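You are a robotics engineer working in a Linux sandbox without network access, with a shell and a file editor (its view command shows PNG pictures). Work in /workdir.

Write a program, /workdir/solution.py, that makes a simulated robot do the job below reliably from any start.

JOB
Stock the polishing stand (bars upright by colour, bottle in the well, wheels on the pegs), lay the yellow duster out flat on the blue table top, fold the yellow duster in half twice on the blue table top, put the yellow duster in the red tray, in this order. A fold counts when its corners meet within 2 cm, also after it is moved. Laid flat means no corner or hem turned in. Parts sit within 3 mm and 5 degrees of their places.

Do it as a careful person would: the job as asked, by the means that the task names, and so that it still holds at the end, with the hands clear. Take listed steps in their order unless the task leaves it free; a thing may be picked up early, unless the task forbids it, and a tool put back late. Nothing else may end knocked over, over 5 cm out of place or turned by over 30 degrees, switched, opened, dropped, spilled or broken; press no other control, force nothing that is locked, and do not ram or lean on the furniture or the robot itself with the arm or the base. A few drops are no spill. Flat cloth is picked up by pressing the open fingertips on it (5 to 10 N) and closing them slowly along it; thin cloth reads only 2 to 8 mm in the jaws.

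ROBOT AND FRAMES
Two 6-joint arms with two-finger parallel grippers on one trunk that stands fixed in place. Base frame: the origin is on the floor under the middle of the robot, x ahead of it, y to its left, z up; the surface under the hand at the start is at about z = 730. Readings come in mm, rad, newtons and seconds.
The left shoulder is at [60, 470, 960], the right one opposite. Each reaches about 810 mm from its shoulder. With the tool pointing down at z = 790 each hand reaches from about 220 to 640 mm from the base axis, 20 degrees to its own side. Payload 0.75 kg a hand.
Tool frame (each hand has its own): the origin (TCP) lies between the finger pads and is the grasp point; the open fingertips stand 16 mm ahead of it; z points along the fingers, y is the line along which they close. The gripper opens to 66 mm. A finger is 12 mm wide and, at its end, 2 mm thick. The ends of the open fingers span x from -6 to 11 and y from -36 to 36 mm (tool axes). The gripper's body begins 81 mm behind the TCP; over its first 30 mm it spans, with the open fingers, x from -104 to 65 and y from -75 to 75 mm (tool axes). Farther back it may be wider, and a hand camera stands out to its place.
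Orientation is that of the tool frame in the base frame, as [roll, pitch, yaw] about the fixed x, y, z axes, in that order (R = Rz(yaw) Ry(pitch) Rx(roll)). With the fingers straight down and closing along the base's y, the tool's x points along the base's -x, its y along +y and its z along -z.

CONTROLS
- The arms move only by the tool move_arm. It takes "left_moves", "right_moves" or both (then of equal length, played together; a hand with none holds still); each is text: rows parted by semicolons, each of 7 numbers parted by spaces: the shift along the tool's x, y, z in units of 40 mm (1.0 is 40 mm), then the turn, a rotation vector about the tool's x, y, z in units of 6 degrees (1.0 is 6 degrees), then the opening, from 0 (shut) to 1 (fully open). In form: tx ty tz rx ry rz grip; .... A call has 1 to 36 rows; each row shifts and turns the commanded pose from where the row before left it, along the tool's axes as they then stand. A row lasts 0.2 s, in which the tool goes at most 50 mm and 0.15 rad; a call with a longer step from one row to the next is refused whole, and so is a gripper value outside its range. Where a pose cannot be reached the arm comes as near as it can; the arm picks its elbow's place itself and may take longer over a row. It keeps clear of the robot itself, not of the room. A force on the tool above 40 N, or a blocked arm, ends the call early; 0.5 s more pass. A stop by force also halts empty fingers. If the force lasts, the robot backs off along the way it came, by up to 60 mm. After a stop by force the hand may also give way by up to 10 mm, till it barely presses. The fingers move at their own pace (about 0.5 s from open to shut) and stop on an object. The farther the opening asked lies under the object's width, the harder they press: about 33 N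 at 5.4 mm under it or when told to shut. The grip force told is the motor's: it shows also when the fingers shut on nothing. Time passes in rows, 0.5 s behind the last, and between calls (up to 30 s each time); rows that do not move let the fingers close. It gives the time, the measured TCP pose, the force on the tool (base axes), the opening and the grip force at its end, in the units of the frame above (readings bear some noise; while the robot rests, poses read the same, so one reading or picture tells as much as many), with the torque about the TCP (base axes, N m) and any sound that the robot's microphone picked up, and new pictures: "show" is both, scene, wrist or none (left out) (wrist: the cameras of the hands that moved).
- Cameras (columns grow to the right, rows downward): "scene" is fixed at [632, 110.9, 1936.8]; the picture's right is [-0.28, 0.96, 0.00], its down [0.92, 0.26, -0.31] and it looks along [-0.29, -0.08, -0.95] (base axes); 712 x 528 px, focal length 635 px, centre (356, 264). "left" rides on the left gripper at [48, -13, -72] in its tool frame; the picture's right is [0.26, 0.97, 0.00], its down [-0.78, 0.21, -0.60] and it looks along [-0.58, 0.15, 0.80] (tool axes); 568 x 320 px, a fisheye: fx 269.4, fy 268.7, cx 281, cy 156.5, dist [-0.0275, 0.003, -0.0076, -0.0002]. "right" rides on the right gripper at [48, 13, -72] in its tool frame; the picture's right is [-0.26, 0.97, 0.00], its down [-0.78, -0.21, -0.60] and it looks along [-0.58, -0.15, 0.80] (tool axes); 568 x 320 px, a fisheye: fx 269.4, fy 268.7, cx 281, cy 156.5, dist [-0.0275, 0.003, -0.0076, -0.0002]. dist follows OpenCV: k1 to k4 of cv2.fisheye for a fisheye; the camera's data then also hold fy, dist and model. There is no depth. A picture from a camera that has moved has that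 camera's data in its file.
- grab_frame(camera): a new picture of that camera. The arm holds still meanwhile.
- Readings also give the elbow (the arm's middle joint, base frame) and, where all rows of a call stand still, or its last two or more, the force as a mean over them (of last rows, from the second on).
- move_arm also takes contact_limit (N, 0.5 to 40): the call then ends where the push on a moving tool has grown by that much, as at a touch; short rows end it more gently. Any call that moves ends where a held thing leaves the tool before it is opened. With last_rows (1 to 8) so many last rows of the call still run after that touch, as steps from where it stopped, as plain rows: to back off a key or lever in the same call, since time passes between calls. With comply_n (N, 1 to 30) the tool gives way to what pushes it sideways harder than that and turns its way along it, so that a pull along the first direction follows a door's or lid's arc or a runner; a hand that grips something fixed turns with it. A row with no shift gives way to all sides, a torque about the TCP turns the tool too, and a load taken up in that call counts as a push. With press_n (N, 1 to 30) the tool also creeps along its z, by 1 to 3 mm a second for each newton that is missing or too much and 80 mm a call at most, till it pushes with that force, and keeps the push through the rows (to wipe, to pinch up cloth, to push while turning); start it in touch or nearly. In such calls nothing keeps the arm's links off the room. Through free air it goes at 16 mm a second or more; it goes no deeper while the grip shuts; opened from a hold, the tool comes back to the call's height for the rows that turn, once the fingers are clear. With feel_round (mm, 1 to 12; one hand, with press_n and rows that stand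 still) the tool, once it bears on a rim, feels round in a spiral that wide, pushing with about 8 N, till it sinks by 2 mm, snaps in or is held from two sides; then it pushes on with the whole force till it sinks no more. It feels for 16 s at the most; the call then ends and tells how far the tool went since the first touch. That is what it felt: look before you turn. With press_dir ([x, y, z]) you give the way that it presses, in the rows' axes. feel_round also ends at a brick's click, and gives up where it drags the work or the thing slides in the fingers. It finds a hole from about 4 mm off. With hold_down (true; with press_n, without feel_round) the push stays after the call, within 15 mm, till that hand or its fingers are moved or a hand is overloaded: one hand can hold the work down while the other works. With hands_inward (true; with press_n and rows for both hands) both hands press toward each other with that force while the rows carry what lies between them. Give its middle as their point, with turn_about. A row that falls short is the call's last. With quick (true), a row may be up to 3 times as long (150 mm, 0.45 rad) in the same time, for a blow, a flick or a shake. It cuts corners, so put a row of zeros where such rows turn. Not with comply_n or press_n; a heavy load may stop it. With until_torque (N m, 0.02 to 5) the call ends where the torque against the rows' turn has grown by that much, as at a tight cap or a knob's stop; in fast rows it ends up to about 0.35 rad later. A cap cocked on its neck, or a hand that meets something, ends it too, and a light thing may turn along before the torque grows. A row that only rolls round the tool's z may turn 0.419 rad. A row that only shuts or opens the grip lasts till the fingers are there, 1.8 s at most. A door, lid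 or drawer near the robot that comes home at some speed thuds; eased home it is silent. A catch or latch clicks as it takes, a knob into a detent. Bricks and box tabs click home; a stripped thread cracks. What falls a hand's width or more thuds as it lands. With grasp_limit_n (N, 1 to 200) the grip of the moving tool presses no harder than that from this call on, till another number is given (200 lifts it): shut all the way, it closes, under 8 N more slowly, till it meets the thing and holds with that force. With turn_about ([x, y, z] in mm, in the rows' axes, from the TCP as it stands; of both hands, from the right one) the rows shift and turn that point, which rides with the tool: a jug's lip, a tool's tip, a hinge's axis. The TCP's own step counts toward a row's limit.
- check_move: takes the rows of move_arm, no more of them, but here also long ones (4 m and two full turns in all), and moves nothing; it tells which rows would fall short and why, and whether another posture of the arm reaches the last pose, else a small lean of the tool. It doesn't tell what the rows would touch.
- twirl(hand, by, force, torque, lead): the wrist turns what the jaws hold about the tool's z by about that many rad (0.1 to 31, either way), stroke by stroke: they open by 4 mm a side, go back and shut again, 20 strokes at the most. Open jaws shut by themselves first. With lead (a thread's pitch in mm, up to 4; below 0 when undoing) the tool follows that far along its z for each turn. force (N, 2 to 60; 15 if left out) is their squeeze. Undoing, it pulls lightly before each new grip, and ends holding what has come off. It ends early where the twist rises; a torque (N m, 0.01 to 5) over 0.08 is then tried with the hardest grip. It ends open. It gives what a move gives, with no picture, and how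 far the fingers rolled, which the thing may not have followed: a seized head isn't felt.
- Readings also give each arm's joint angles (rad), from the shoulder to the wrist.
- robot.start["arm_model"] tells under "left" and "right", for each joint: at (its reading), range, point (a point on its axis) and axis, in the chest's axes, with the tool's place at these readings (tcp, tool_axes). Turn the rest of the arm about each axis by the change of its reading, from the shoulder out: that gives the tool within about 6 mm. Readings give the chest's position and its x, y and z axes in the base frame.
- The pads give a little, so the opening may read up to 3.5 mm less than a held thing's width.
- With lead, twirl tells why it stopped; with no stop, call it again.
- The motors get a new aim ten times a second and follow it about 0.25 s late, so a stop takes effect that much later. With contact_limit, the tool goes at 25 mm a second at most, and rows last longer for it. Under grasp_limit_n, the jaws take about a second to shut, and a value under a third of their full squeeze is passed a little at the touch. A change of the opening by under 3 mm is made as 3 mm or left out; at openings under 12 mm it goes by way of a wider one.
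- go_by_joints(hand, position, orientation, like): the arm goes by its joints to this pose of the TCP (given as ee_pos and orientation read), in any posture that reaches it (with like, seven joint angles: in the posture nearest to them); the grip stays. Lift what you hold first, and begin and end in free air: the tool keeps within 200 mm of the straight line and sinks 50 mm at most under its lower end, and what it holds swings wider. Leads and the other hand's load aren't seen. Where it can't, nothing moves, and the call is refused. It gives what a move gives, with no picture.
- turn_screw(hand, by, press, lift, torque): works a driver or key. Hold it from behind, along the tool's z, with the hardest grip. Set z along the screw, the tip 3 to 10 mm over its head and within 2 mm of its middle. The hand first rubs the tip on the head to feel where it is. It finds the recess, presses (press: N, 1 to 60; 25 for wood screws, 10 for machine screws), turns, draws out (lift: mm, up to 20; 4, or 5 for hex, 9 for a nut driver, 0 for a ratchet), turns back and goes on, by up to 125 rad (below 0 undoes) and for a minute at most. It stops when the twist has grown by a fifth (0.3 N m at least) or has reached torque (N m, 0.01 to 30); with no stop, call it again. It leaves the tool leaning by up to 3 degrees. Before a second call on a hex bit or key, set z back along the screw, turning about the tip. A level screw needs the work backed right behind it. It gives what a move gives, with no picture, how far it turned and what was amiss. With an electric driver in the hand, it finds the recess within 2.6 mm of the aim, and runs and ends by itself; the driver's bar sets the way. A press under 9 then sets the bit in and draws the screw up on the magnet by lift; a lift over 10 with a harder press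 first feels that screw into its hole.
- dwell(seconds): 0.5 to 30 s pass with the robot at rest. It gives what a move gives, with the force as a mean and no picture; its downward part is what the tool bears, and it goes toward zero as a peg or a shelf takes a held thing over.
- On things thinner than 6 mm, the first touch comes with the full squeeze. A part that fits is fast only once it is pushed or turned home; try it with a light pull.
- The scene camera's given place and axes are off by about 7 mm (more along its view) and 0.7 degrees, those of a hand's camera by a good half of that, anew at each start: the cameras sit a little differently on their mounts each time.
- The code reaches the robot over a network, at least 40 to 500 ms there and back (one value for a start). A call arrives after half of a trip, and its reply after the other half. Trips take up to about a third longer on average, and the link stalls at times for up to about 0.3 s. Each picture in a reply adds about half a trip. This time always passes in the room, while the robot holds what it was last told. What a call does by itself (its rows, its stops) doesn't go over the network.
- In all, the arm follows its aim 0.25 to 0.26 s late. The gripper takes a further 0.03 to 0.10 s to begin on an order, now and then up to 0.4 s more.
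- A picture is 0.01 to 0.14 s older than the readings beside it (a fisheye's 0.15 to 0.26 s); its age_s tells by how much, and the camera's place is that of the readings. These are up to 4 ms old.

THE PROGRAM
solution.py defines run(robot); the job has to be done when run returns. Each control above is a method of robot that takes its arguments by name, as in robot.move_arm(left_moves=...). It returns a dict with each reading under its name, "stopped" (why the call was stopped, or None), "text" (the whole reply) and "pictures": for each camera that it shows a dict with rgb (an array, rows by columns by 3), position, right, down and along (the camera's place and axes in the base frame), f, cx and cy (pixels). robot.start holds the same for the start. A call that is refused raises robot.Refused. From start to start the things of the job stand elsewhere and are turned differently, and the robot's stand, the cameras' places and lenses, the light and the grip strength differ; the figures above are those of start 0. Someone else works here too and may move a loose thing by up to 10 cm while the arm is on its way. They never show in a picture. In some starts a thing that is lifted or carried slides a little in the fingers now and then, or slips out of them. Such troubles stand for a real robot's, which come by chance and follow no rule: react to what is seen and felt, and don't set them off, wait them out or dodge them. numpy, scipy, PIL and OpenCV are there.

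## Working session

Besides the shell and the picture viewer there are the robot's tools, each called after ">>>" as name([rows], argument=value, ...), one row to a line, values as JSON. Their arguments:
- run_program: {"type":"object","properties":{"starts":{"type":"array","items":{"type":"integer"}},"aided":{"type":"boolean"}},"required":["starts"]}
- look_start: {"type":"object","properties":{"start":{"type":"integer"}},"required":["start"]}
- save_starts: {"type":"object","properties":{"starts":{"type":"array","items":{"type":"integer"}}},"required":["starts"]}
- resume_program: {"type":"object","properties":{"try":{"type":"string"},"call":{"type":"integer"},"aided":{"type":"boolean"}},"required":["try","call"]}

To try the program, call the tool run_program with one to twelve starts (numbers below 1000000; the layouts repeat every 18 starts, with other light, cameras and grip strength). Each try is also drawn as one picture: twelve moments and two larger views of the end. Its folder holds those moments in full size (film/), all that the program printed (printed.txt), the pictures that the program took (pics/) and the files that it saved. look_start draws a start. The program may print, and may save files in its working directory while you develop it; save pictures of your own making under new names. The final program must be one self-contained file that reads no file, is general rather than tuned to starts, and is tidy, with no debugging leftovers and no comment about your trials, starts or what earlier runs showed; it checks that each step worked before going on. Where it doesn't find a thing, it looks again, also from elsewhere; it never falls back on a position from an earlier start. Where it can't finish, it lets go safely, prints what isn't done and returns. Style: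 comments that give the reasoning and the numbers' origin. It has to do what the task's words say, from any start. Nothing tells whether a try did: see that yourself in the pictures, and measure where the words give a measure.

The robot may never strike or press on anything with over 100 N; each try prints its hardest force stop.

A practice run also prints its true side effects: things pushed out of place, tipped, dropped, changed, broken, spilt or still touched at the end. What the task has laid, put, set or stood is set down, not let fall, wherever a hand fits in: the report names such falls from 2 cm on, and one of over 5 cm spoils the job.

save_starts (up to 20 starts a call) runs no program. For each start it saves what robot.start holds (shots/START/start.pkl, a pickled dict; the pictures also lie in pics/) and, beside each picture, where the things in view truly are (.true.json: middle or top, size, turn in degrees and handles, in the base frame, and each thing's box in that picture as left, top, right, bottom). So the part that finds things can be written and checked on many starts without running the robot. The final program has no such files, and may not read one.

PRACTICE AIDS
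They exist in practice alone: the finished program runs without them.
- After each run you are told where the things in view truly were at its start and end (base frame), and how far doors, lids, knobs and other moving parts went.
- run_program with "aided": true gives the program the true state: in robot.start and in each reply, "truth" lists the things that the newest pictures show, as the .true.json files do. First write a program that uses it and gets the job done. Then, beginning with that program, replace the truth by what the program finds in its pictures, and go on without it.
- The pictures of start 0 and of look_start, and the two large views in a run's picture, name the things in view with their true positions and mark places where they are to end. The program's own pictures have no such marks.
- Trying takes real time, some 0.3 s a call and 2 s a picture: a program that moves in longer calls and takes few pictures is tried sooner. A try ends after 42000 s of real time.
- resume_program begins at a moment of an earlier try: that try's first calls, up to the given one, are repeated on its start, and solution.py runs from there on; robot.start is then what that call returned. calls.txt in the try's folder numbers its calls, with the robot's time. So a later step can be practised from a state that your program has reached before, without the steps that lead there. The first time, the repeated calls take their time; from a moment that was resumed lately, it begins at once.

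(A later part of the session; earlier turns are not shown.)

View /workdir/v/a.png

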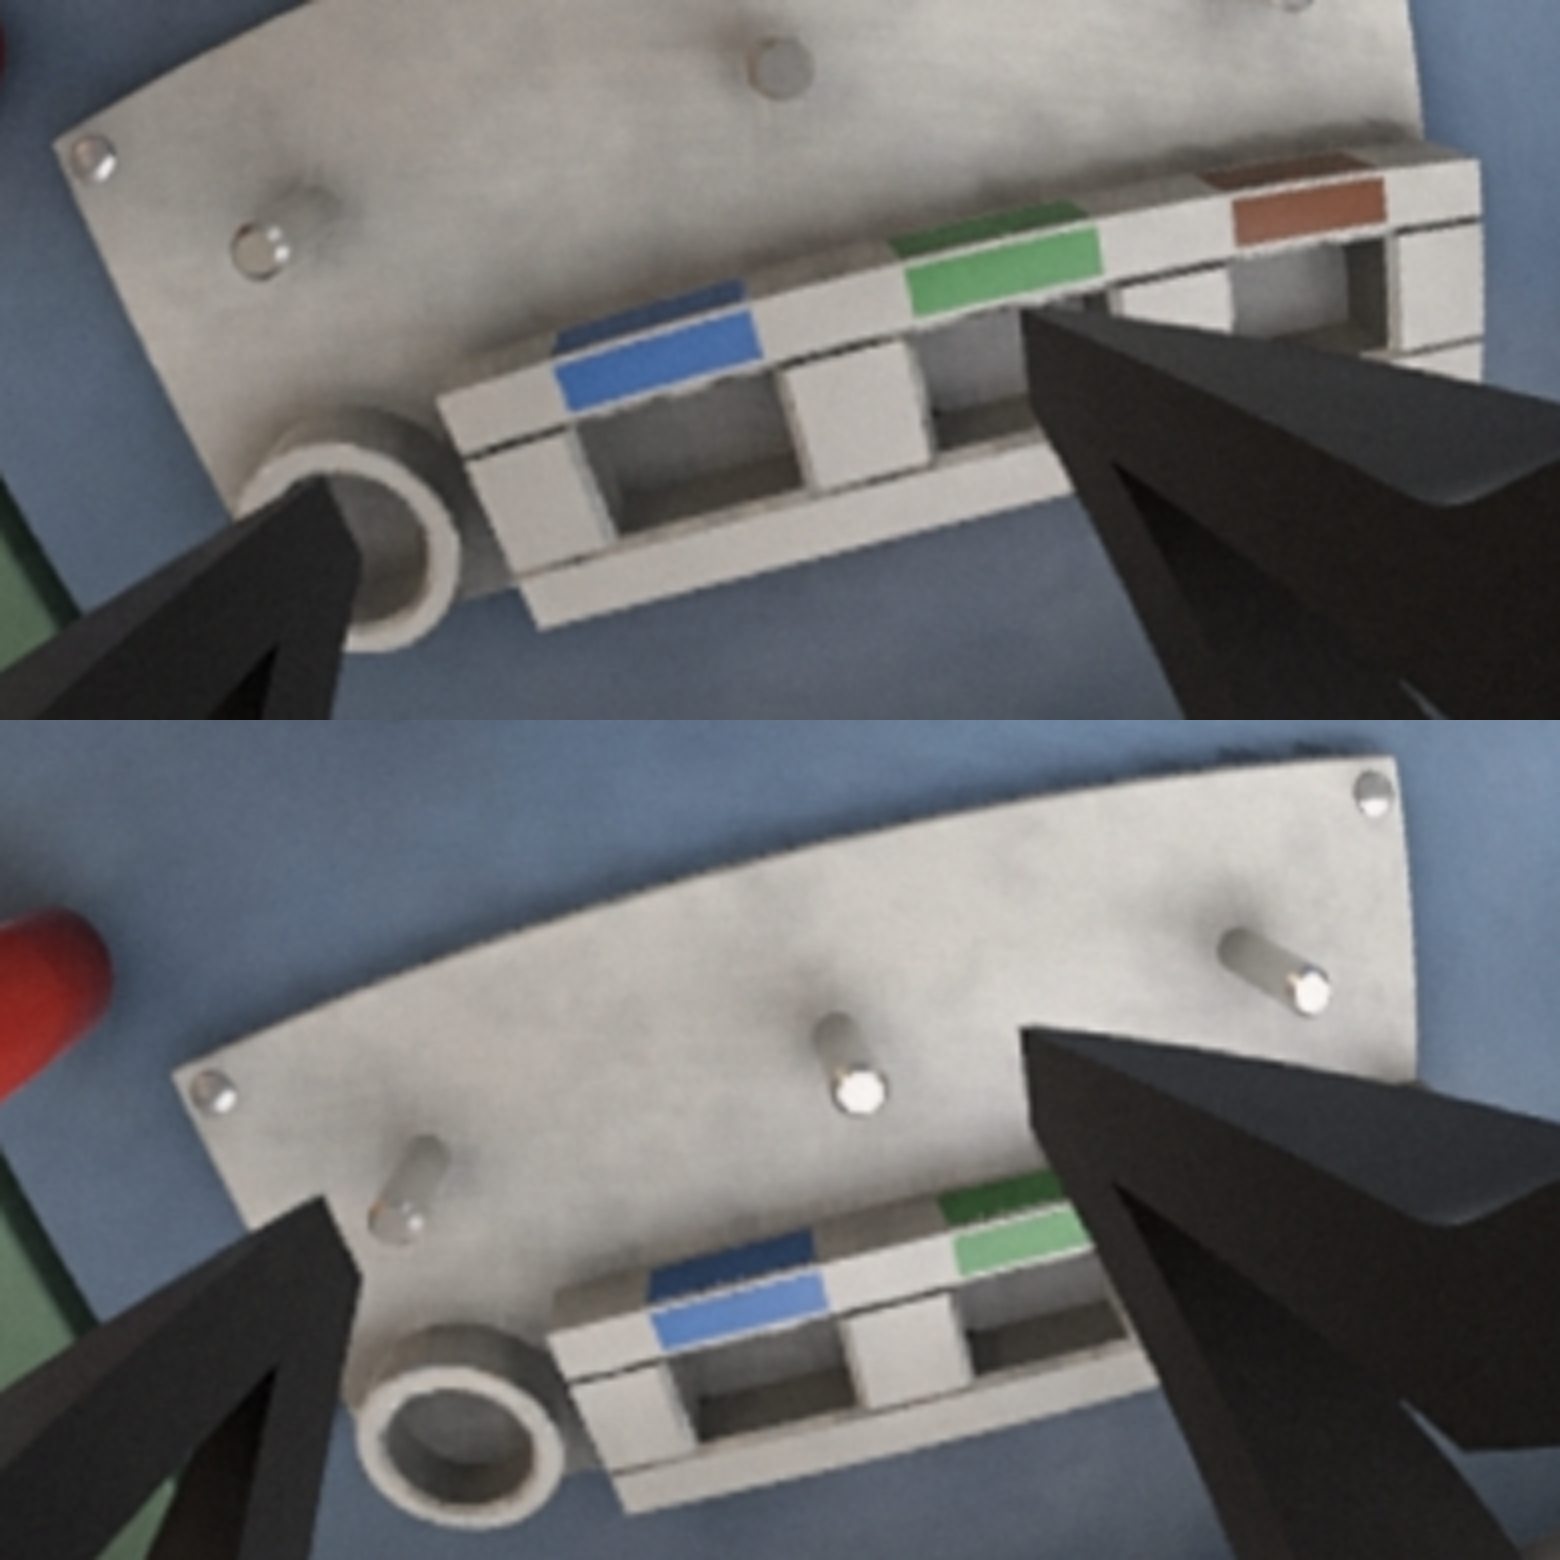

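```bash
cd /workdir; mkdir -p dev; cat > dev/cam0.py <<'E'
import numpy as np,json,cv2
from scipy.spatial.transform import Rotation as Rot
class Cam:
    def __init__(s,d):
        s.p=np.array(d['position'],float);M=np.array([d['right'],d['down'],d['along']],float).T
        s.R=Rot.from_matrix(M).as_matrix();s.f=np.array([d['f'],d.get('fy',d['f'])]);s.c=np.array([d['cx'],d['cy']],float)
        s.k=np.array(d['dist']) if 'dist' in d else None;s.rgb=d.get('rgb')
    def moved(s,x):
        import copy;c=copy.copy(s);c.p=s.p+x[:3];c.R=Rot.from_rotvec(x[3:6]).as_matrix()@s.R;return c
    def proj(s,P):
        X=(np.asarray(P,float)-s.p)@s.R
        if s.k is None: return X[...,:2]/X[...,2:]*s.f+s.c
        r=np.hypot(X[...,0],X[...,1])+1e-9;t=np.arctan2(r,X[...,2]);t2=t*t
        td=t*(1+t2*(s.k[0]+t2*(s.k[1]+t2*(s.k[2]+t2*s.k[3]))))
        return X[...,:2]*(td/r)[...,None]*s.f+s.c
    def ray(s,u):
        m=(np.asarray(u,float)-s.c)/s.f
        if s.k is None: d=np.concatenate([m,np.ones_like(m[...,:1])],-1)
        else:
            td=np.linalg.norm(m,axis=-1)+1e-9;t=td.copy()
            for i in range(8):
                t2=t*t;t=td/(1+t2*(s.k[0]+t2*(s.k[1]+t2*(s.k[2]+t2*s.k[3]))))
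            d=np.concatenate([m*(np.sin(t)/td)[...,None],np.cos(t)[...,None]],-1)
        d=d@s.R.T;return d/np.linalg.norm(d,axis=-1,keepdims=True)
    def onz(s,u,z):
        d=s.ray(u);return s.p+d*((z-s.p[2])/d[...,2:])
def load(f):
    d=json.load(open(f+'.json'));d['rgb']=cv2.imread(f+'.png')[:,:,::-1].copy();return Cam(d)
E
cat > dev/ba0.py <<'E'
from cam0 import *
from scipy.optimize import least_squares
np.set_printoptions(suppress=True,precision=1,linewidth=200)
d='../runs/003_start0/pics/'
o1=dict(A=(53,143),R1=(437,398),R2=(540,631),R3=(1479,159),b0=(556,364),b1=(752,310),b2=(763,357),b3=(574,413),g0=(905,268),g1=(1098,225),g2=(1103,272),g3=(914,317),n0=(1232,201),n1=(1384,178),n2=(1387,221),n3=(1236,247),G1=(467,459),G2=(517,577),p0=(260,250),p1=(781,68))
o2=dict(A=(172,1073),B=(1394,756),R1=(546,1336),R2=(628,1514),b0=(653,1316),b1=(822,1274),b2=(829,1309),b3=(667,1351),g0=(953,1239),g3=(960,1276),G1=(570,1383),G2=(612,1475),p0=(397,1218),p1=(859,1090),p2=(1307,992),w=(460,1445))
O={'013':{k:((x+.5)/4-.5+110,(y+.5)/4-.5) for k,(x,y) in o1.items()},'006':{k:((x+.5)/4-.5+110,(y-720+.5)/4-.5) for k,(x,y) in o2.items()}}
def mt(d,c,r): return {k:((x-c*766)/1.35,(y-r*432)/1.35) for k,(x,y) in d.items()}
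O['004']=mt(dict(A=(248,141),B=(588,51),p0=(316,180),p1=(437,149),w=(328,242),R1=(353,205),R2=(373,260)),0,0)
O['009']=mt(dict(A=(318,508),B=(702,443),p0=(428,565),p1=(588,526),p2=(694,508),w=(423,656),R1=(466,607),R2=(481,682),R3=(720,549)),0,1)
O['016']=mt(dict(p0=(213,894),w=(243,1002),R1=(273,949),R2=(310,1032),R3=(641,869),R4=(647,952),b0=(314,935),b2=(388,931),n0=(555,878),n2=(609,890)),0,2)
O['058']=mt(dict(A=(997,978),B=(1340,892),p0=(1049,1008),p1=(1181,971),p2=(1313,943),w=(1060,1098),R1=(1089,1057),R2=(1109,1128)),1,2)
O['059']=mt(dict(p1=(423,1365),w=(227,1386),R1=(281,1370),R2=(256,1442),R4=(512,1546),b0=(315,1384),n0=(485,1465)),0,3)
C={k:load(d+k+'_right') for k in O}
names=sorted({n for o in O.values() for n in o})
P0=np.array([np.mean([C[k].onz(O[k][n],755) for k in O if n in O[k]],0) for n in names])
top=[i for i,n in enumerate(names) if n[0] in 'RbgnG']
def res(x):
    P=x[:len(names)*3].reshape(-1,3);cs=x[len(names)*3:].reshape(-1,6);r=[]
    for k,c in zip(O,cs):
        cc=C[k].moved(c)
        for n,u in O[k].items(): r+=list(cc.proj(P[names.index(n)])-u)
        r+=list(c[:3]/20)+list(c[3:]/.2)
    r+=list((P[top,2]-P[top,2].mean())*3)
    g=lambda n:P[names.index(n)]
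    r+=[3*(g('A')[2]-g('B')[2]),3*(g('p0')[2]-g('p2')[2]),3*(g('A')[0]-g('B')[0])]
    return np.array(r)
s=least_squares(res,np.r_[P0.ravel(),np.zeros(6*len(O))])
P=s.x[:len(names)*3].reshape(-1,3);print(np.std(s.fun))
A=P[names.index('A')];print(A)
for n,p in zip(names,P):print(n,p-A)
for k,c in zip(O,s.x[len(names)*3:].reshape(-1,6)):print(k,c[:3],np.degrees(c[3:]))
E
cd dev; python3 ba0.py
```

```text
0.4537351506071848
[ 445.4 -365.   736.7]
A [0. 0. 0.]
B [ -0.  259.9  -0. ]
G1 [88.2 60.4 10.8]
G2 [113.4  60.5  10.8]
R1 [75.2 59.8 10.7]
R2 [125.7  60.3  10.9]
R3 [ 75.5 262.5  10.8]
R4 [124.6 261.5  10.8]
b0 [76.7 81.8 10.9]
b1 [ 77.4 116.4  10.8]
b2 [ 85.8 115.9  10.8]
b3 [86.1 82.  10.8]
g0 [ 76.9 142.9  10.8]
g1 [ 76.8 177.4  10.8]
g2 [ 85.2 176.7  10.8]
g3 [ 85.4 142.5  10.8]
n0 [ 77.1 203.7  10.8]
n1 [ 77.2 237.5  10.8]
n2 [ 85.8 236.8  10.8]
n3 [ 85.5 203.   10.8]
p0 [38.3 46.7 25.3]
p1 [ 38.4 131.7  25.5]
p2 [ 38.1 215.6  25.3]
w [97.9 30.3  9.8]
013 [ 0.5 -2.  -0.9] [-0.8  5.6 -2.3]
006 [ 1.1 -1.1  2.4] [-1.2  5.8 -2.4]
004 [3.  0.1 5.4] [-1.3  5.6 -2.3]
009 [-2.3 -2.8  3.2] [-0.5  5.1 -2.6]
016 [-4.6 -2.3 -3.3] [-0.8  3.9 -2.1]
058 [ 3.3  5.  -7.8] [-1.4  3.1 -0.9]
059 [-1.   3.   0.9] [-1.6  5.8 -4. ]
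```

```bash
cd /workdir; cp kin0.py dev/; cat > solution.py <<'E'
import numpy as np, pickle, os, time,sys
sys.path.insert(0,'/workdir/dev')
from kin0 import *
np.set_printoptions(suppress=True,precision=1,linewidth=200)
DOWN=np.diag([-1.,1,-1])
def Rz(a): return Rot.from_euler('z',a,degrees=True).as_matrix()
def Ry(a): return Rot.from_euler('y',a,degrees=True).as_matrix()
def Rx(a): return Rot.from_euler('x',a,degrees=True).as_matrix()
def run(robot):
    F=open('out.txt','w')
    def P(*a): print(*a,file=F,flush=True)
    st=robot.start
    K={h:Kin(st['arm_model'][h],np.array([0,0,960.])) for h in('left','right')}
    def meas(r,h): return np.array(r[h+'_ee_pos']),Rot.from_euler('xyz',r[h+'_orientation']).as_matrix()
    cmd={h:meas(st,h) for h in('left','right')}
    log=[]
    def rep(tag,h,r):
        p,R=cmd[h];pm,Rm=meas(r,h);q=np.array(r[h+'_joint angles']);k=K[h]
        P(tag,'t',r['time'],'cmd',p,'err',(pm-p),'qerr',((k.ik(pm,Rm,q)-k.ik(p,R,q))[k.J]*1000).round(0),r[h+'_contact_force'],r['stopped'])
    def rows(h,poses,g=1,tag='',quiet=False,**k):
        p0,R0=cmd[h];o=[]
        for p,R in poses:
            o.append(' '.join('%.5f'%x for x in [*(R0.T@(p-p0)/40),*(np.degrees(Rot.from_matrix(R0.T@R).as_rotvec())/6),g]));p0,R0=p,R
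        r=robot.move_arm(**{h+'_moves':';'.join(o)},**k);cmd[h]=(p0,R0)
        if not quiet: rep(tag,h,r)
        return r
    def go(h,p,R,g=1,v=30,hold=0,**k):
        p0,R0=cmd[h]; p=np.array(p,float)
        rv=Rot.from_matrix(R0.T@R).as_rotvec()
        n=int(max(1,np.ceil(np.linalg.norm(p-p0)/v),np.ceil(np.linalg.norm(rv)/.12)))
        return rows(h,[(p0+(p-p0)*i/n,R0@Rot.from_rotvec(rv*i/n).as_matrix()) for i in range(1,n+1)]+[(p,R)]*hold,g,**k)
    P(robot.check_move(right_moves='0 0 0 0 0 0 1'))
    P(robot.check_move(right_moves='-20 0 0 0 0 0 1'))
    P(robot.check_move(right_moves='0 0 0 0 0 0 1;0 0 -20 0 0 0 1')['text'])
    for h,p in(('left',[300,470,950]),('right',[480,-250,900])):
        r=robot.go_by_joints(hand=h,position=p,orientation=[np.pi,0,np.pi]);cmd[h]=(np.array(p,float),DOWN);rep('gbj',h,r)
    P(r['text'][-300:])
    h='right'
    for i in range(2): go(h,cmd[h][0],DOWN,tag='still')
    go(h,[540,-200,860],DOWN,tag='out')
    for i in range(3): go(h,cmd[h][0],DOWN,tag='still')
    go(h,[480,-250,860],DOWN,tag='in')
    for i in range(3): go(h,cmd[h][0],DOWN,tag='still')
    k=K[h]
    q=k.ik(*cmd[h],np.array(r[h+'_joint angles']))
    for j in (1,3,5,0):
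        for d in (10,10,10,10,10,10,-10,-10,-10,-10,-10,-10,-10,-10,3,3,3,3,3,5):
            if j in (5,0): d*=.5
            q[j]+=d/1000; p,R,_=k.fk(q); rows(h,[(p,Rot.from_matrix(R).as_matrix())],tag=f'j{j} {d}')
    go(h,[640,-300,860],Ry(-25)@DOWN,tag='');
    go(h,[400,-100,860],DOWN,tag='');
    go(h,[400,-100,770],DOWN,tag='')
    r=go(h,[400,-100,730],DOWN,v=4,contact_limit=5,tag='touch');P(r['text'][:400])
    for i in range(2): go(h,cmd[h][0],DOWN,tag='still')
    go(h,cmd[h][0]+[0,0,40],DOWN,tag='up')
    go(h,cmd[h][0]+[0,0,-30],DOWN,tag='down')
    r=go(h,cmd[h][0],DOWN,hold=10,press_n=7,tag='press');P(r['text'][:400])
    go(h,cmd[h][0],DOWN,tag='still')
    go(h,cmd[h][0]+[0,0,40],DOWN,tag='up')
    go(h,cmd[h][0]+[0,0,60],DOWN,tag='up',show='wrist')
    go(h,cmd[h][0],DOWN,g=0.4,hold=2,tag='up',show='wrist')
    go(h,cmd[h][0],DOWN,g=0,hold=2,tag='up',show='wrist')
    r=robot.go_by_joints(hand=h,position=[440,-250,900],orientation=[np.pi,0,np.pi]);cmd[h]=(np.array([440,-250,900.]),DOWN);rep('gbj',h,r)
    rng=np.random.default_rng(0)
    n=0
    while n<30:
        yaw=rng.uniform(-60,60);pit=rng.uniform(-35,25);R=Rz(yaw)@Ry(pit)@Rx(rng.uniform(-15,15))@DOWN
        look=np.array([505,-235,740.])+rng.uniform(-1,1,3)*[20,60,0]
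        p=look-R@np.array([-.35,-.08,.93])*rng.uniform(150,300)-R@[48,13,-72]
        if p[2]<850 or p[0]<330 or np.linalg.norm(p-200*R[:,2]-[60,-470,960])>590: continue
        r=go(h,p,R,hold=1,show='wrist',quiet=True);log.append(r);n+=1
    pickle.dump((st,log),open('log.pkl','wb'))
E
```

```text
(no output)
```

>>> run_program(starts=[0])

```text
start 0: the program ran to its end; ended at 230 s after 140 calls; force stops 0; side effects: none; picture: runs/004_start0/film.png
truly, at the start (base frame, mm): compound bar middle [380.0, -221.0, 766.0], turned -118.0 degrees; compound bar middle [386.0, -277.0, 766.0], turned 44.0 degrees; compound bar middle [316.0, 28.0, 766.0], turned 109.0 degrees; felt wheel middle [332.0, -69.0, 739.0], turned 58.0 degrees; felt wheel middle [305.0, -216.0, 739.0], turned 76.0 degrees; felt wheel middle [303.0, -331.0, 739.0], turned 110.0 degrees; polish bottle middle [433.0, -381.0, 770.0], turned -48.0 degrees; yellow duster middle [505.0, 97.0, 750.0], its own corners [[527.0, 59.0, 731.0], [508.0, -37.0, 733.0], [458.0, 104.0, 799.0], [561.0, 197.0, 731.0]], 30% lying open; blue table top top [493.0, 80.0, 730.0], turned 90.0 degrees; red tray top [450.0, 375.0, 734.0], turned 90.0 degrees; red tray middle [450.0, 375.0, 742.0], turned -90.0 degrees
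truly, at the end (base frame, mm): compound bar middle [380.0, -221.0, 766.0], turned -118.0 degrees; compound bar middle [386.0, -277.0, 766.0], turned 44.0 degrees; compound bar middle [316.0, 28.0, 766.0], turned 109.0 degrees; felt wheel middle [332.0, -69.0, 739.0], turned 58.0 degrees; felt wheel middle [305.0, -216.0, 739.0], turned 76.0 degrees; felt wheel middle [303.0, -331.0, 739.0], turned 110.0 degrees; polish bottle middle [433.0, -381.0, 770.0], turned -48.0 degrees; yellow duster middle [505.0, 97.0, 750.0], its own corners [[527.0, 59.0, 731.0], [508.0, -37.0, 733.0], [458.0, 104.0, 799.0], [561.0, 197.0, 731.0]], 30% lying open; blue table top top [493.0, 80.0, 730.0], turned 90.0 degrees; red tray top [450.0, 375.0, 734.0], turned 90.0 degrees; brown spares box lid flap middle [428.0, -587.0, 731.0], turned to 0.0 degrees (shut 90.0, open 0.0); red tray middle [450.0, 375.0, 742.0], turned -90.0 degrees; white tray middle [192.0, 682.0, 740.0], turned 0.0 degrees; brown spares box lid middle [428.0, -688.0, 731.0], turned to 0.0 degrees (shut 90.0, open 0.0); brown spares box right lid wing middle [524.0, -685.0, 731.0], turned to 0.0 degrees (shut 90.0, open 0.0); brown spares box left lid wing middle [332.0, -685.0, 731.0], turned to 0.0 degrees (shut 90.0, open 0.0)
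truly, parts that move: brown spares box lid flap turns from 90 (shut) to 0 (open) degrees: 0 at the start, 0 to 0 on the way, 0 at the end; brown spares box right lid wing turns from 90 (shut) to 0 (open) degrees: 0 at the start, 0 to 0 on the way, 0 at the end; brown spares box lid turns from 90 (shut) to 0 (open) degrees: 0 at the start, 0 to 0 on the way, 0 at the end; brown spares box left lid wing turns from 90 (shut) to 0 (open) degrees: 0 at the start, 0 to 0 on the way, 0 at the end
```

```bash
cd /workdir; cut -c1-420 runs/004*/out.txt | sed -e 's/cmd \[[^]]*\] err \[[^]]*\] qerr/qerr/;s/ None//' | grep -E '^j' | sed -e 's/ t [0-9.]*//;s/\.[ ]/ /g' | awk '{printf "%s%s",$0,(NR%2?"   |  ":"\n")}' | tr -s ' '; grep -v '^j' runs/004*/out.txt | cut -c1-500 | grep -v '^left_'
```

```text
j1 10 qerr [ 2 11 16 1 -3 1.] [1.2, 1.4, -0.3] | j1 10 qerr [ 2 2 16 0 -4 0.] [-3.5, -1.3, 1.0]
j1 10 qerr [ 2 0 17 -1 0 0.] [-7.3, -3.2, 1.4] | j1 10 qerr [ 1 2 14 0 2 1.] [-6.9, -1.9, 1.3]
j1 10 qerr [ 2 1 14 1 -4 1.] [-2.7, -1.6, 2.1] | j1 10 qerr [ 2 7 13 1 -3 0.] [-7.9, -3.3, 0.0]
j1 -10 qerr [ 2 17 7 1 2 -2.] [-2.8, -0.4, 0.0] | j1 -10 qerr [ 1 26 9 -0 -3 -2.] [2.8, 1.0, -2.2]
j1 -10 qerr [ 1 34 8 1 -6 -2.] [7.6, 4.4, -3.6] | j1 -10 qerr [-0 35 8 2 -1 -3.] [3.0, 1.7, -4.6]
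j1 -10 qerr [ 1 36 7 1 1 -2.] [3.5, 2.3, -4.6] | j1 -10 qerr [ 1 35 7 0 1 -3.] [6.6, 3.2, -4.1]
j1 -10 qerr [ 1 35 6 -0 1 -3.] [7.3, 4.4, -2.7] | j1 -10 qerr [ 1 39 5 -1 6 -2.] [3.6, 2.2, -3.9]
j1 3 qerr [ 0 35 5 1 5 -4.] [4.4, 2.8, -2.9] | j1 3 qerr [ 0 30 8 -0 3 -3.] [4.2, 2.8, -2.4]
j1 3 qerr [ 1 28 6 0 0 -3.] [3.8, 3.0, -2.1] | j1 3 qerr [ 1 24 7 -0 -5 -3.] [4.1, 1.8, -1.3]
j1 3 qerr [ 1 21 6 1 -2 -4.] [4.8, 2.8, -0.5] | j1 5 qerr [ 1 16 8 -1 3 -3.] [-4.0, -2.4, -0.7]
j3 10 qerr [ 1 16 4 0 -7 -3.] [3.8, 2.0, 1.4] | j3 10 qerr [ 0 16 6 1 -7 -4.] [3.7, 1.6, 0.5]
j3 10 qerr [ 1 15 2 -1 -3 -3.] [3.2, 1.1, 0.9] | j3 10 qerr [ 1 16 -2 -1 1 -2.] [2.9, 1.6, 0.2]
j3 10 qerr [ 2 15 1 -1 0 -2.] [2.9, 1.2, 0.7] | j3 10 qerr [ 1 17 1 -0 1 -2.] [3.1, 2.0, 0.6]
j3 -10 qerr [ 2 16 11 -0 2 -3.] [-4.0, -1.3, -0.2] | j3 -10 qerr [ 1 16 9 0 4 -1.] [-4.1, -2.7, -0.6]
j3 -10 qerr [ 1 16 11 1 2 -2.] [-3.9, -1.9, -1.4] | j3 -10 qerr [ 1 16 9 0 4 -1.] [-3.9, -2.1, -0.2]
j3 -10 qerr [ 0 16 10 1 3 -2.] [-3.8, -2.3, -1.1] | j3 -10 qerr [ 1 15 12 -0 3 -3.] [-3.8, -2.8, -0.5]
j3 -10 qerr [ 0 15 9 1 1 -4.] [-4.7, -2.8, -0.5] | j3 -10 qerr [-0 15 17 1 -0 -4.] [-3.5, -2.3, -1.9]
j3 3 qerr [ 0 15 13 1 -6 -4.] [-1.4, -1.2, 0.6] | j3 3 qerr [ 0 16 9 0 -9 -3.] [2.6, 1.5, 1.2]
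j3 3 qerr [ 0 15 7 -1 -9 -3.] [-0.8, 0.6, -0.6] | j3 3 qerr [ 0 16 4 -1 -7 -3.] [5.2, 2.2, 1.2]
j3 3 qerr [ 1 16 2 -2 4 -2.] [-4.6, -2.1, 0.6] | j3 5 qerr [ 0 17 1 -1 1 -3.] [3.8, 1.6, 0.6]
j5 5.0 qerr [ 1 15 10 -1 -9 -3.] [2.1, 2.0, 0.0] | j5 5.0 qerr [-0 15 10 -0 -6 -4.] [3.2, 0.8, -0.8]
j5 5.0 qerr [ 0 16 9 -3 -2 -2.] [-3.8, -2.0, -0.4] | j5 5.0 qerr [-0 15 9 2 -3 -5.] [-2.0, -1.3, -0.7]
j5 5.0 qerr [-0 15 9 -0 -5 -4.] [-1.3, -0.5, -0.2] | j5 5.0 qerr [-0 15 8 0 -8 -4.] [4.5, 1.3, 0.1]
j5 -5.0 qerr [-0 15 9 0 -4 -4.] [0.6, 0.0, 0.0] | j5 -5.0 qerr [-0 15 8 0 2 -5.] [0.1, 0.2, -1.0]
j5 -5.0 qerr [ 0 15 8 0 7 -2.] [-2.7, -1.6, -1.0] | j5 -5.0 qerr [-0 15 8 1 -3 -3.] [3.4, 2.7, -0.3]
j5 -5.0 qerr [-1 15 8 1 3 -3.] [-3.8, -1.0, -1.2] | j5 -5.0 qerr [-1 15 8 1 -4 -3.] [3.8, 2.1, -0.6]
j5 -5.0 qerr [-1 15 9 1 1 -3.] [-3.1, -1.1, -0.2] | j5 -5.0 qerr [-1 14 10 2 3 -5.] [-2.4, -2.8, -0.7]
j5 1.5 qerr [-1 15 8 2 2 -5.] [0.3, -0.3, 0.5] | j5 1.5 qerr [-1 15 9 3 0 -4.] [0.5, 0.1, 0.4]
j5 1.5 qerr [-1 15 8 2 -3 -3.] [1.9, 1.9, -0.2] | j5 1.5 qerr [-1 15 9 2 -5 -3.] [2.5, 1.4, -0.4]
j5 1.5 qerr [-1 15 10 1 -7 -5.] [-0.3, -0.1, -0.5] | j5 2.5 qerr [-2 16 8 2 -7 -6.] [-1.1, 0.1, -0.5]
j0 5.0 qerr [ 1 16 7 -0 -5 3.] [4.1, 0.6, 0.3] | j0 5.0 qerr [-1 15 9 -2 -5 4.] [-1.0, -1.2, -0.2]
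j0 5.0 qerr [-1 15 9 -1 -3 3.] [-0.2, -0.9, 0.0] | j0 5.0 qerr [-3 15 9 -1 -2 1.] [-1.2, -0.2, 0.4]
j0 5.0 qerr [-3 16 8 0 -0 1.] [-3.6, -2.4, -0.1] | j0 5.0 qerr [-3 15 9 0 -5 -0.] [0.9, 1.0, 1.5]
j0 -5.0 qerr [ 1 15 8 1 -3 -4.] [2.3, 1.0, 0.2] | j0 -5.0 qerr [ 6 15 8 -1 3 -1.] [-2.6, -0.4, -0.4]
j0 -5.0 qerr [ 2 15 7 0 1 -1.] [1.9, 0.3, 0.4] | j0 -5.0 qerr [ 4 15 8 1 -2 -4.] [0.1, -0.3, 0.8]
j0 -5.0 qerr [ 4 16 7 0 1 -2.] [-5.1, -3.3, -1.1] | j0 -5.0 qerr [ 6 16 7 0 1 -1.] [-2.4, -1.2, 0.4]
j0 -5.0 qerr [ 3 16 7 1 -2 -1.] [-3.9, -1.6, -0.9] | j0 -5.0 qerr [ 7 16 6 -1 3 6.] [-2.4, -0.4, -0.5]
j0 1.5 qerr [ 5 16 5 -1 3 5.] [-2.1, -2.8, -0.6] | j0 1.5 qerr [ 4 16 5 -1 4 5.] [-3.6, -2.0, 1.2]
j0 1.5 qerr [ 2 16 4 -1 4 5.] [-3.9, -1.9, -0.1] | j0 1.5 qerr [ 1 17 4 -1 4 5.] [0.6, -0.2, 0.1]
j0 1.5 qerr [-1 17 4 -1 4 5.] [-1.3, -1.4, -0.8] | j0 2.5 qerr [-3 16 5 -0 -5 0.] [3.1, 1.7, -0.2]
{'stopped': None, 'text': 'every row is in reach', 'every row is in reach': '', 'pictures': {}}
{'stopped': None, 'text': 'right hand would fall short: row 1 (row 1: the arm is stretched; short by 662.0 mm and 0.0 rad; no clear posture reaches the last pose from here)', 'right hand would fall short': 'row 1 (row 1: the arm is stretched; short by 662.0 mm and 0.0 rad; no clear posture reaches the last pose from here)', 'pictures': {}}
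right hand would fall short: row 2 (row 2: joint 5 at its end (1 is at the shoulder); short by 705.0 mm and 0.0 rad; no clear posture reaches the last pose from here)
gbj t 3.4 cmd [300. 470. 950.] err [-1.1 -0.9 -3.6] qerr [ 2. 15.  0.  2.  4.  3.] [5.8, 0.1, 1.0] None
gbj t 5.3 cmd [ 480. -250.  900.] err [-0.6 -2.4 -2.2] qerr [-4.  2.  4.  0.  2.  2.] [0.7, -0.5, 2.8] None
e: [0.7, -0.5, 2.8]
right_ft_torque: [-0.11, 0.07, 0.0]
right_width: 65.9
right_gripper_force: 0.1
right_joint angles: [0.478, 0.482, 0.0, 1.433, 0.0, 1.236, 0.483]
right_elbow: [229.9, -382.0, 1198.1]
chest position: [-0.1, 0.1, 959.9]
chest axes: [[1.0, 0.0, 0.0], [0.0, 1.0, 0.0], [0.0, 0.0, 1.0]]
still t 6.6 cmd [ 480. -250.  900.] err [-0.7 -2.2 -3. ] qerr [-3.  3.  5.  0. -1.  0.] [-0.4, 0.1, 3.0] None
still t 7.8 cmd [ 480. -250.  900.] err [-0.8 -2.2 -3.3] qerr [-4.  4.  4.  1.  1. -1.] [-1.1, 0.3, 3.1] None
out t 9.4 cmd [ 540. -200.  860.] err [-5.5 -4.9 -6. ] qerr [ -4. -10.  40.   2. -13.  -6.] [-9.0, -4.8, 0.0] None
still t 10.5 cmd [ 540. -200.  860.] err [-4.7 -3.9 -5.3] qerr [-2. -7. 32.  1. -9. -4.] [-9.6, -5.7, 0.5] None
still t 11.7 cmd [ 540. -200.  860.] err [-4.6 -3.8 -5.3] qerr [-2. -7. 31.  1. -9. -4.] [-9.8, -3.8, 0.8] None
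still t 12.8 cmd [ 540. -200.  860.] err [-4.6 -3.7 -5.3] qerr [-2. -7. 31.  1. -9. -4.] [-8.3, -4.2, 1.2] None
in t 14.4 cmd [ 480. -250.  860.] err [ -6.7  -2.  -14.5] qerr [ 3. 22. 15.  1. -3.  2.] [7.3, 4.6, -3.3] None
still t 15.5 cmd [ 480. -250.  860.] err [ -6.8  -2.4 -14.7] qerr [ 2. 23. 15.  2. -1.  0.] [7.9, 5.1, -2.1] None
still t 16.8 cmd [ 480. -250.  860.] err [ -6.8  -2.4 -14.5] qerr [ 2. 22. 16.  1. -3.  1.] [7.7, 5.0, -2.6] None
still t 18.0 cmd [ 480. -250.  860.] err [ -6.8  -2.4 -14.4] qerr [ 2. 21. 16.  1. -3.  1.] [7.6, 3.0, -3.2] None
 t 116.9 cmd [ 640. -300.  860.] err [-5.3 -1.8 -7.7] qerr [-1.  4. 13.  6.  7. -4.] [-6.8, -2.7, 2.2] None
 t 120.1 cmd [ 400. -100.  860.] err [ -3.1  -0.8 -10.6] qerr [ 5. 21.  1. -5.  1.  2.] [-4.4, -4.1, -0.9] None
 t 121.7 cmd [ 400. -100.  770.] err [-1.9  1.5 -3.1] qerr [ 6. 10. -7. -4.  4.  9.] [0.7, 0.3, 2.2] None
touch t 124.1 cmd [ 400. -100.  730.] err [-2.5  0.2 17.9] qerr [  5. -37.   3.  -4.  43.   4.] [-2.9, -1.2, 0.0] stopped in row 7 (right hand): the force on the tool changed by as much as was asked; the commanded pose now lies on the row's line, as far along as the tool got
time: 124.1
right_ee_pos: [397.5, -99.8, 747.9]
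right_orientation: [-3.133, -0.004, -3.138]
right_contact_fo
still t 125.2 cmd [ 400. -100.  730.] err [-2.6  0.1 18. ] qerr [  5. -38.   4.  -4.  43.   5.] [-0.9, -1.4, -0.4] None
still t 126.4 cmd [ 400. -100.  730.] err [-2.6  0.2 18. ] qerr [  5. -37.   3.  -3.  43.   5.] [-1.3, -1.4, -0.7] None
up t 127.8 cmd [ 400. -100.  770.] err [-5.1 -2.8  7.4] qerr [  5. -14.  -1.  -4.  43.   5.] [3.5, 4.4, -4.2] None
down t 129.0 cmd [ 400. -100.  740.] err [-1.4  1.4 23. ] qerr [  5. -46.   0.  -5.  47.   7.] [-0.5, -1.5, 2.4] None
press t 132.2 cmd [ 400. -100.  740.] err [-1.2  1.4  7.3] qerr [  5. -15.   1.  -4.  13.  -3.] [-3.5, -5.0, 9.9] None
time: 132.2
right_ee_pos: [398.8, -98.6, 747.3]
right_orientation: [-
still t 133.5 cmd [ 400. -100.  740.] err [-1.2  1.4  7.4] qerr [  5. -15.   0.  -3.  14.  -4.] [-4.0, -4.1, 9.4] None
up t 134.8 cmd [ 400. -100.  780.] err [ -5.1  -2.9 -10.4] qerr [ 5. 21. -0. -5.  9.  8.] [2.5, 2.5, -6.0] None
up t 136.3 cmd [ 400. -100.  840.] err [ -4.7  -3.6 -11.5] qerr [ 4. 20.  5. -5.  8.  4.] [1.4, 3.0, -4.2] None
up t 138.3 cmd [ 400. -100.  840.] err [-4.5 -2.8 -8.7] qerr [ 5. 15.  5. -6.  9.  6.] [5.3, 6.2, -2.7] None
up t 140.3 cmd [ 400. -100.  840.] err [-4.3 -2.8 -8.2] qerr [ 3. 14.  5. -2.  8.  2.] [4.2, 4.2, -2.1] None
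gbj t 142.0 cmd [ 440. -250.  900.] err [ -0.9  -2.8 -14.5] qerr [-4. 29.  6. -0. -9.  2.] [7.9, 3.5, -2.2] None
```

```bash
cd /workdir/dev; cat > sfit.py <<'E'
from cam0 import *
from scipy.ndimage import map_coordinates
from scipy.optimize import least_squares
import pickle
np.set_printoptions(suppress=True,precision=2,linewidth=200)
PAR=dict(W=120,rx0=75.3,rx1=125.3,ry0=60,ry1=262,h=10.8,tx0=76.8,tx1=85.6,ty=159.7,tp=60.7,tw=17.1,px0=88,px1=113,pw=19,wx=98,wy=30.3,wh=9.8,ri=18,ro=24,py=159.7)
L=260
def seg(a,b,ch,step=4,trim=1.5):
    # bright side is on the left of a->b seen from above
    a=np.array(a,float);b=np.array(b,float);l=np.linalg.norm(b-a);t=(b-a)/l
    n=NS.setdefault(len(CUR),max(2,int((l-2*trim)/step)));CUR.append(0)
    P=a+np.linspace(trim,l-trim,n)[:,None]*t
    return np.c_[P,np.tile([-t[1],t[0],0],(n,1)),np.tile(t,(n,1)),np.full(n,ch)]
NS={};CUR=[]
def rect(x0,x1,y0,y1,z,ch,inside=True,step=4):
    c=[(x0,y0,z),(x1,y0,z),(x1,y1,z),(x0,y1,z)]
    if not inside:c=c[::-1]
    return [seg(c[i],c[(i+1)%4],ch,step) for i in range(4)]
def circ(x,y,z,r,ch,s):
    a=np.linspace(0,2*np.pi,32,endpoint=False);c,n=np.cos(a),np.sin(a);o=0*a
    return np.c_[x+r*c,y+r*n,z+o,-s*c,-s*n,o,-n,c,o,ch+o]
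def model(p):
    CUR.clear();g=type('g',(),p)
    E=[seg((0,0,0),(g.W,0,0),0),seg((g.W,0,0),(g.W,55,0),0),seg((70,L,0),(0,L,0),0),seg((0,L,0),(0,0,0),0)]
    E+=rect(g.rx0,g.rx1,g.ry0,g.ry1,g.h,0)
    for k in(-1,0,1):
        y=g.ty+k*g.tp
        E+=rect(g.tx0,g.tx1,y-g.tw,y+g.tw,g.h,(0,0,2)[k+1],False,2.5)
        y=g.py+k*g.tp
        E+=rect(g.px0,g.px1,y-g.pw,y+g.pw,g.h,1,False)
    E+=[circ(g.wx,g.wy,g.wh,g.ro,0,1),circ(g.wx,g.wy,g.wh,g.ri,0,-1)]
    return np.vstack(E)
def lg(rgb,s): return cv2.GaussianBlur(np.sqrt(rgb.astype(np.float32)),(0,0),s)
def normals(c,E):
    u=c.proj(E[:,:3]);t=c.proj(E[:,:3]+E[:,6:9]*.1)-u;n=np.c_[-t[:,1],t[:,0]];n/=np.linalg.norm(n,axis=1)[:,None]
    n*=np.sign(np.sum(n*(c.proj(E[:,:3]+E[:,3:6]*.1)-u),1))[:,None];return u,n
def samp(im,u,ch): return map_coordinates(im,[u[...,1],u[...,0],np.broadcast_to(ch,u.shape[:-1])],order=1,mode='nearest')
def search(c,E,im,rad,ok):
    u,n=normals(c,E);s=np.arange(-rad-.5,rad+.6,.5)
    pr=samp(im,u[:,None]+s[None,:,None]*n[:,None],E[:,9:10]);g=pr[:,2:]-pr[:,:-2];s=s[1:-1]
    i=np.argmax(g[:,1:-1]*np.exp(-.5*(s[1:-1]/rad)**2),1)+1;a=np.arange(len(g));l,m,r=g[a,i-1],g[a,i],g[a,i+1]
    v=(m>=l)&(m>=r)&(m>.35)
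    d=s[i]+.25*(l-r)/np.minimum(l-2*m+r,-1e-6)
    ui=u.round().astype(int);H,W=ok.shape
    v&=(ui[:,0]>2)&(ui[:,0]<W-3)&(ui[:,1]>2)&(ui[:,1]<H-3);v&=ok[ui[:,1].clip(0,H-1),ui[:,0].clip(0,W-1)]
    return u+d[:,None]*n,n,v
def coarse(c,E,ok):
    im=lg(c.rgb,2);best=(-1,)
    for roll in np.radians([-4,-2,0,2,4]):
        G=np.radians(np.arange(-8,8.1,.6));
        for a in G:
            for b in G:
                pass
    return c
def fit(c,E,ok,rads=(12,8,5,3,2,2)):
    for rad in rads:
        im=lg(c.rgb,.6 if rad<4 else rad/5)
        m,n,v=search(c,E,im,rad,ok)
        s=least_squares(lambda x:np.r_[np.sum((c.moved(x).proj(E[v,:3])-m[v])*n[v],1),x[:3]*.03],np.zeros(6),loss='cauchy',f_scale=rad/6,x_scale=[1,1,1,.005,.005,.005])
        c=c.moved(s.x)
    return c,m,n,v,s.fun[:-3]
def draw(c,E,s=2):
    im=cv2.resize(c.rgb,None,fx=s,fy=s,interpolation=cv2.INTER_CUBIC)
    for u in c.proj(E[:,:3]): cv2.circle(im,tuple(((u+.5)*s-.5).round().astype(int)),1,(255,0,255),-1)
    return im
if __name__=='__main__':
    st,log=pickle.load(open('../runs/004_start0/log.pkl','rb'))
    A=np.array([445.4,-365,736.7]);cams=[]
    mn=np.max([r['pictures']['right']['rgb'].max(2) for r in log],0);ok=cv2.erode((np.percentile([r['pictures']['right']['rgb'].max(2) for r in log],85,axis=0)>85).astype(np.uint8),np.ones((7,7)))>0
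    E=model(PAR)
    for r in log:
        c=Cam(r['pictures']['right']);c.p=c.p-A;best=None
        for dp in (5.3,3.5,7):
            c1=c.moved(np.r_[0,0,0,np.radians([-1,dp,-2.3])]);o=fit(c1,E,ok);sc=(abs(o[4])<.5).sum()
            if best is None or sc>best[0]:best=(sc,o)
        cams.append(best[1][0]);print(best[0],end=' ')
    keys=list(PAR)
    for it in range(3):
        E=model(PAR);obs=[search(c,E,lg(c.rgb,.6),2 if it else 3,ok) for c in cams]
        def res(x):
            E=model(dict(zip(keys,x)));return np.concatenate([np.sum((c.moved(d).proj(E[v,:3])-m[v])*n[v],1) for c,d,(m,n,v) in zip(cams,x[len(keys):].reshape(-1,6),obs)])
        s=least_squares(res,np.r_[list(PAR.values()),np.zeros(6*len(cams))],loss='cauchy',f_scale=.4,x_scale='jac',max_nfev=12)
        PAR=dict(zip(keys,s.x));cams=[c.moved(d) for c,d in zip(cams,s.x[len(keys):].reshape(-1,6))]
        print({k:round(float(v),2) for k,v in PAR.items()},np.median(abs(s.fun)))
    pickle.dump((PAR,cams,ok),open('sfit.pkl','wb'))
    import sys;sys.path.insert(0,'..');from mont import mont
    mont([draw(c,model(PAR))[:500,150:950] for c in cams[:6]],2,.95,'../v/a.png')
E
time python3 sfit.py
```

```text
165 201 172 174 143 139 154 188 145 166 193 179 123 142 155 179 192 166 187 220 171 200 156 189 147 170 194 170 201 175 {'W': 121.17, 'rx0': 75.0, 'rx1': 125.02, 'ry0': 59.44, 'ry1': 261.16, 'h': 13.78, 'tx0': 77.53, 'tx1': 85.07, 'ty': 158.53, 'tp': 60.46, 'tw': 17.03, 'px0': 87.83, 'px1': 110.47, 'pw': 18.78, 'wx': 98.09, 'wy': 29.75, 'wh': 13.12, 'ri': 16.45, 'ro': 23.02, 'py': 158.6} 0.22043579932398522
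{'W': 123.64, 'rx0': 73.56, 'rx1': 124.58, 'ry0': 59.45, 'ry1': 260.62, 'h': 17.87, 'tx0': 76.12, 'tx1': 83.66, 'ty': 158.07, 'tp': 60.19, 'tw': 16.91, 'px0': 86.47, 'px1': 109.47, 'pw': 18.73, 'wx': 97.04, 'wy': 29.88, 'wh': 17.15, 'ri': 16.54, 'ro': 23.02, 'py': 158.22} 0.16948139503090442
{'W': 123.95, 'rx0': 73.3, 'rx1': 124.48, 'ry0': 59.47, 'ry1': 260.51, 'h': 18.49, 'tx0': 75.87, 'tx1': 83.43, 'ty': 158.0, 'tp': 60.11, 'tw': 16.88, 'px0': 86.22, 'px1': 109.29, 'pw': 18.77, 'wx': 96.89, 'wy': 29.94, 'wh': 17.75, 'ri': 16.54, 'ro': 23.02, 'py': 158.19} 0.14997032033364527
real	0m19.754s
user	0m24.617s
sys	0m0.344s
```

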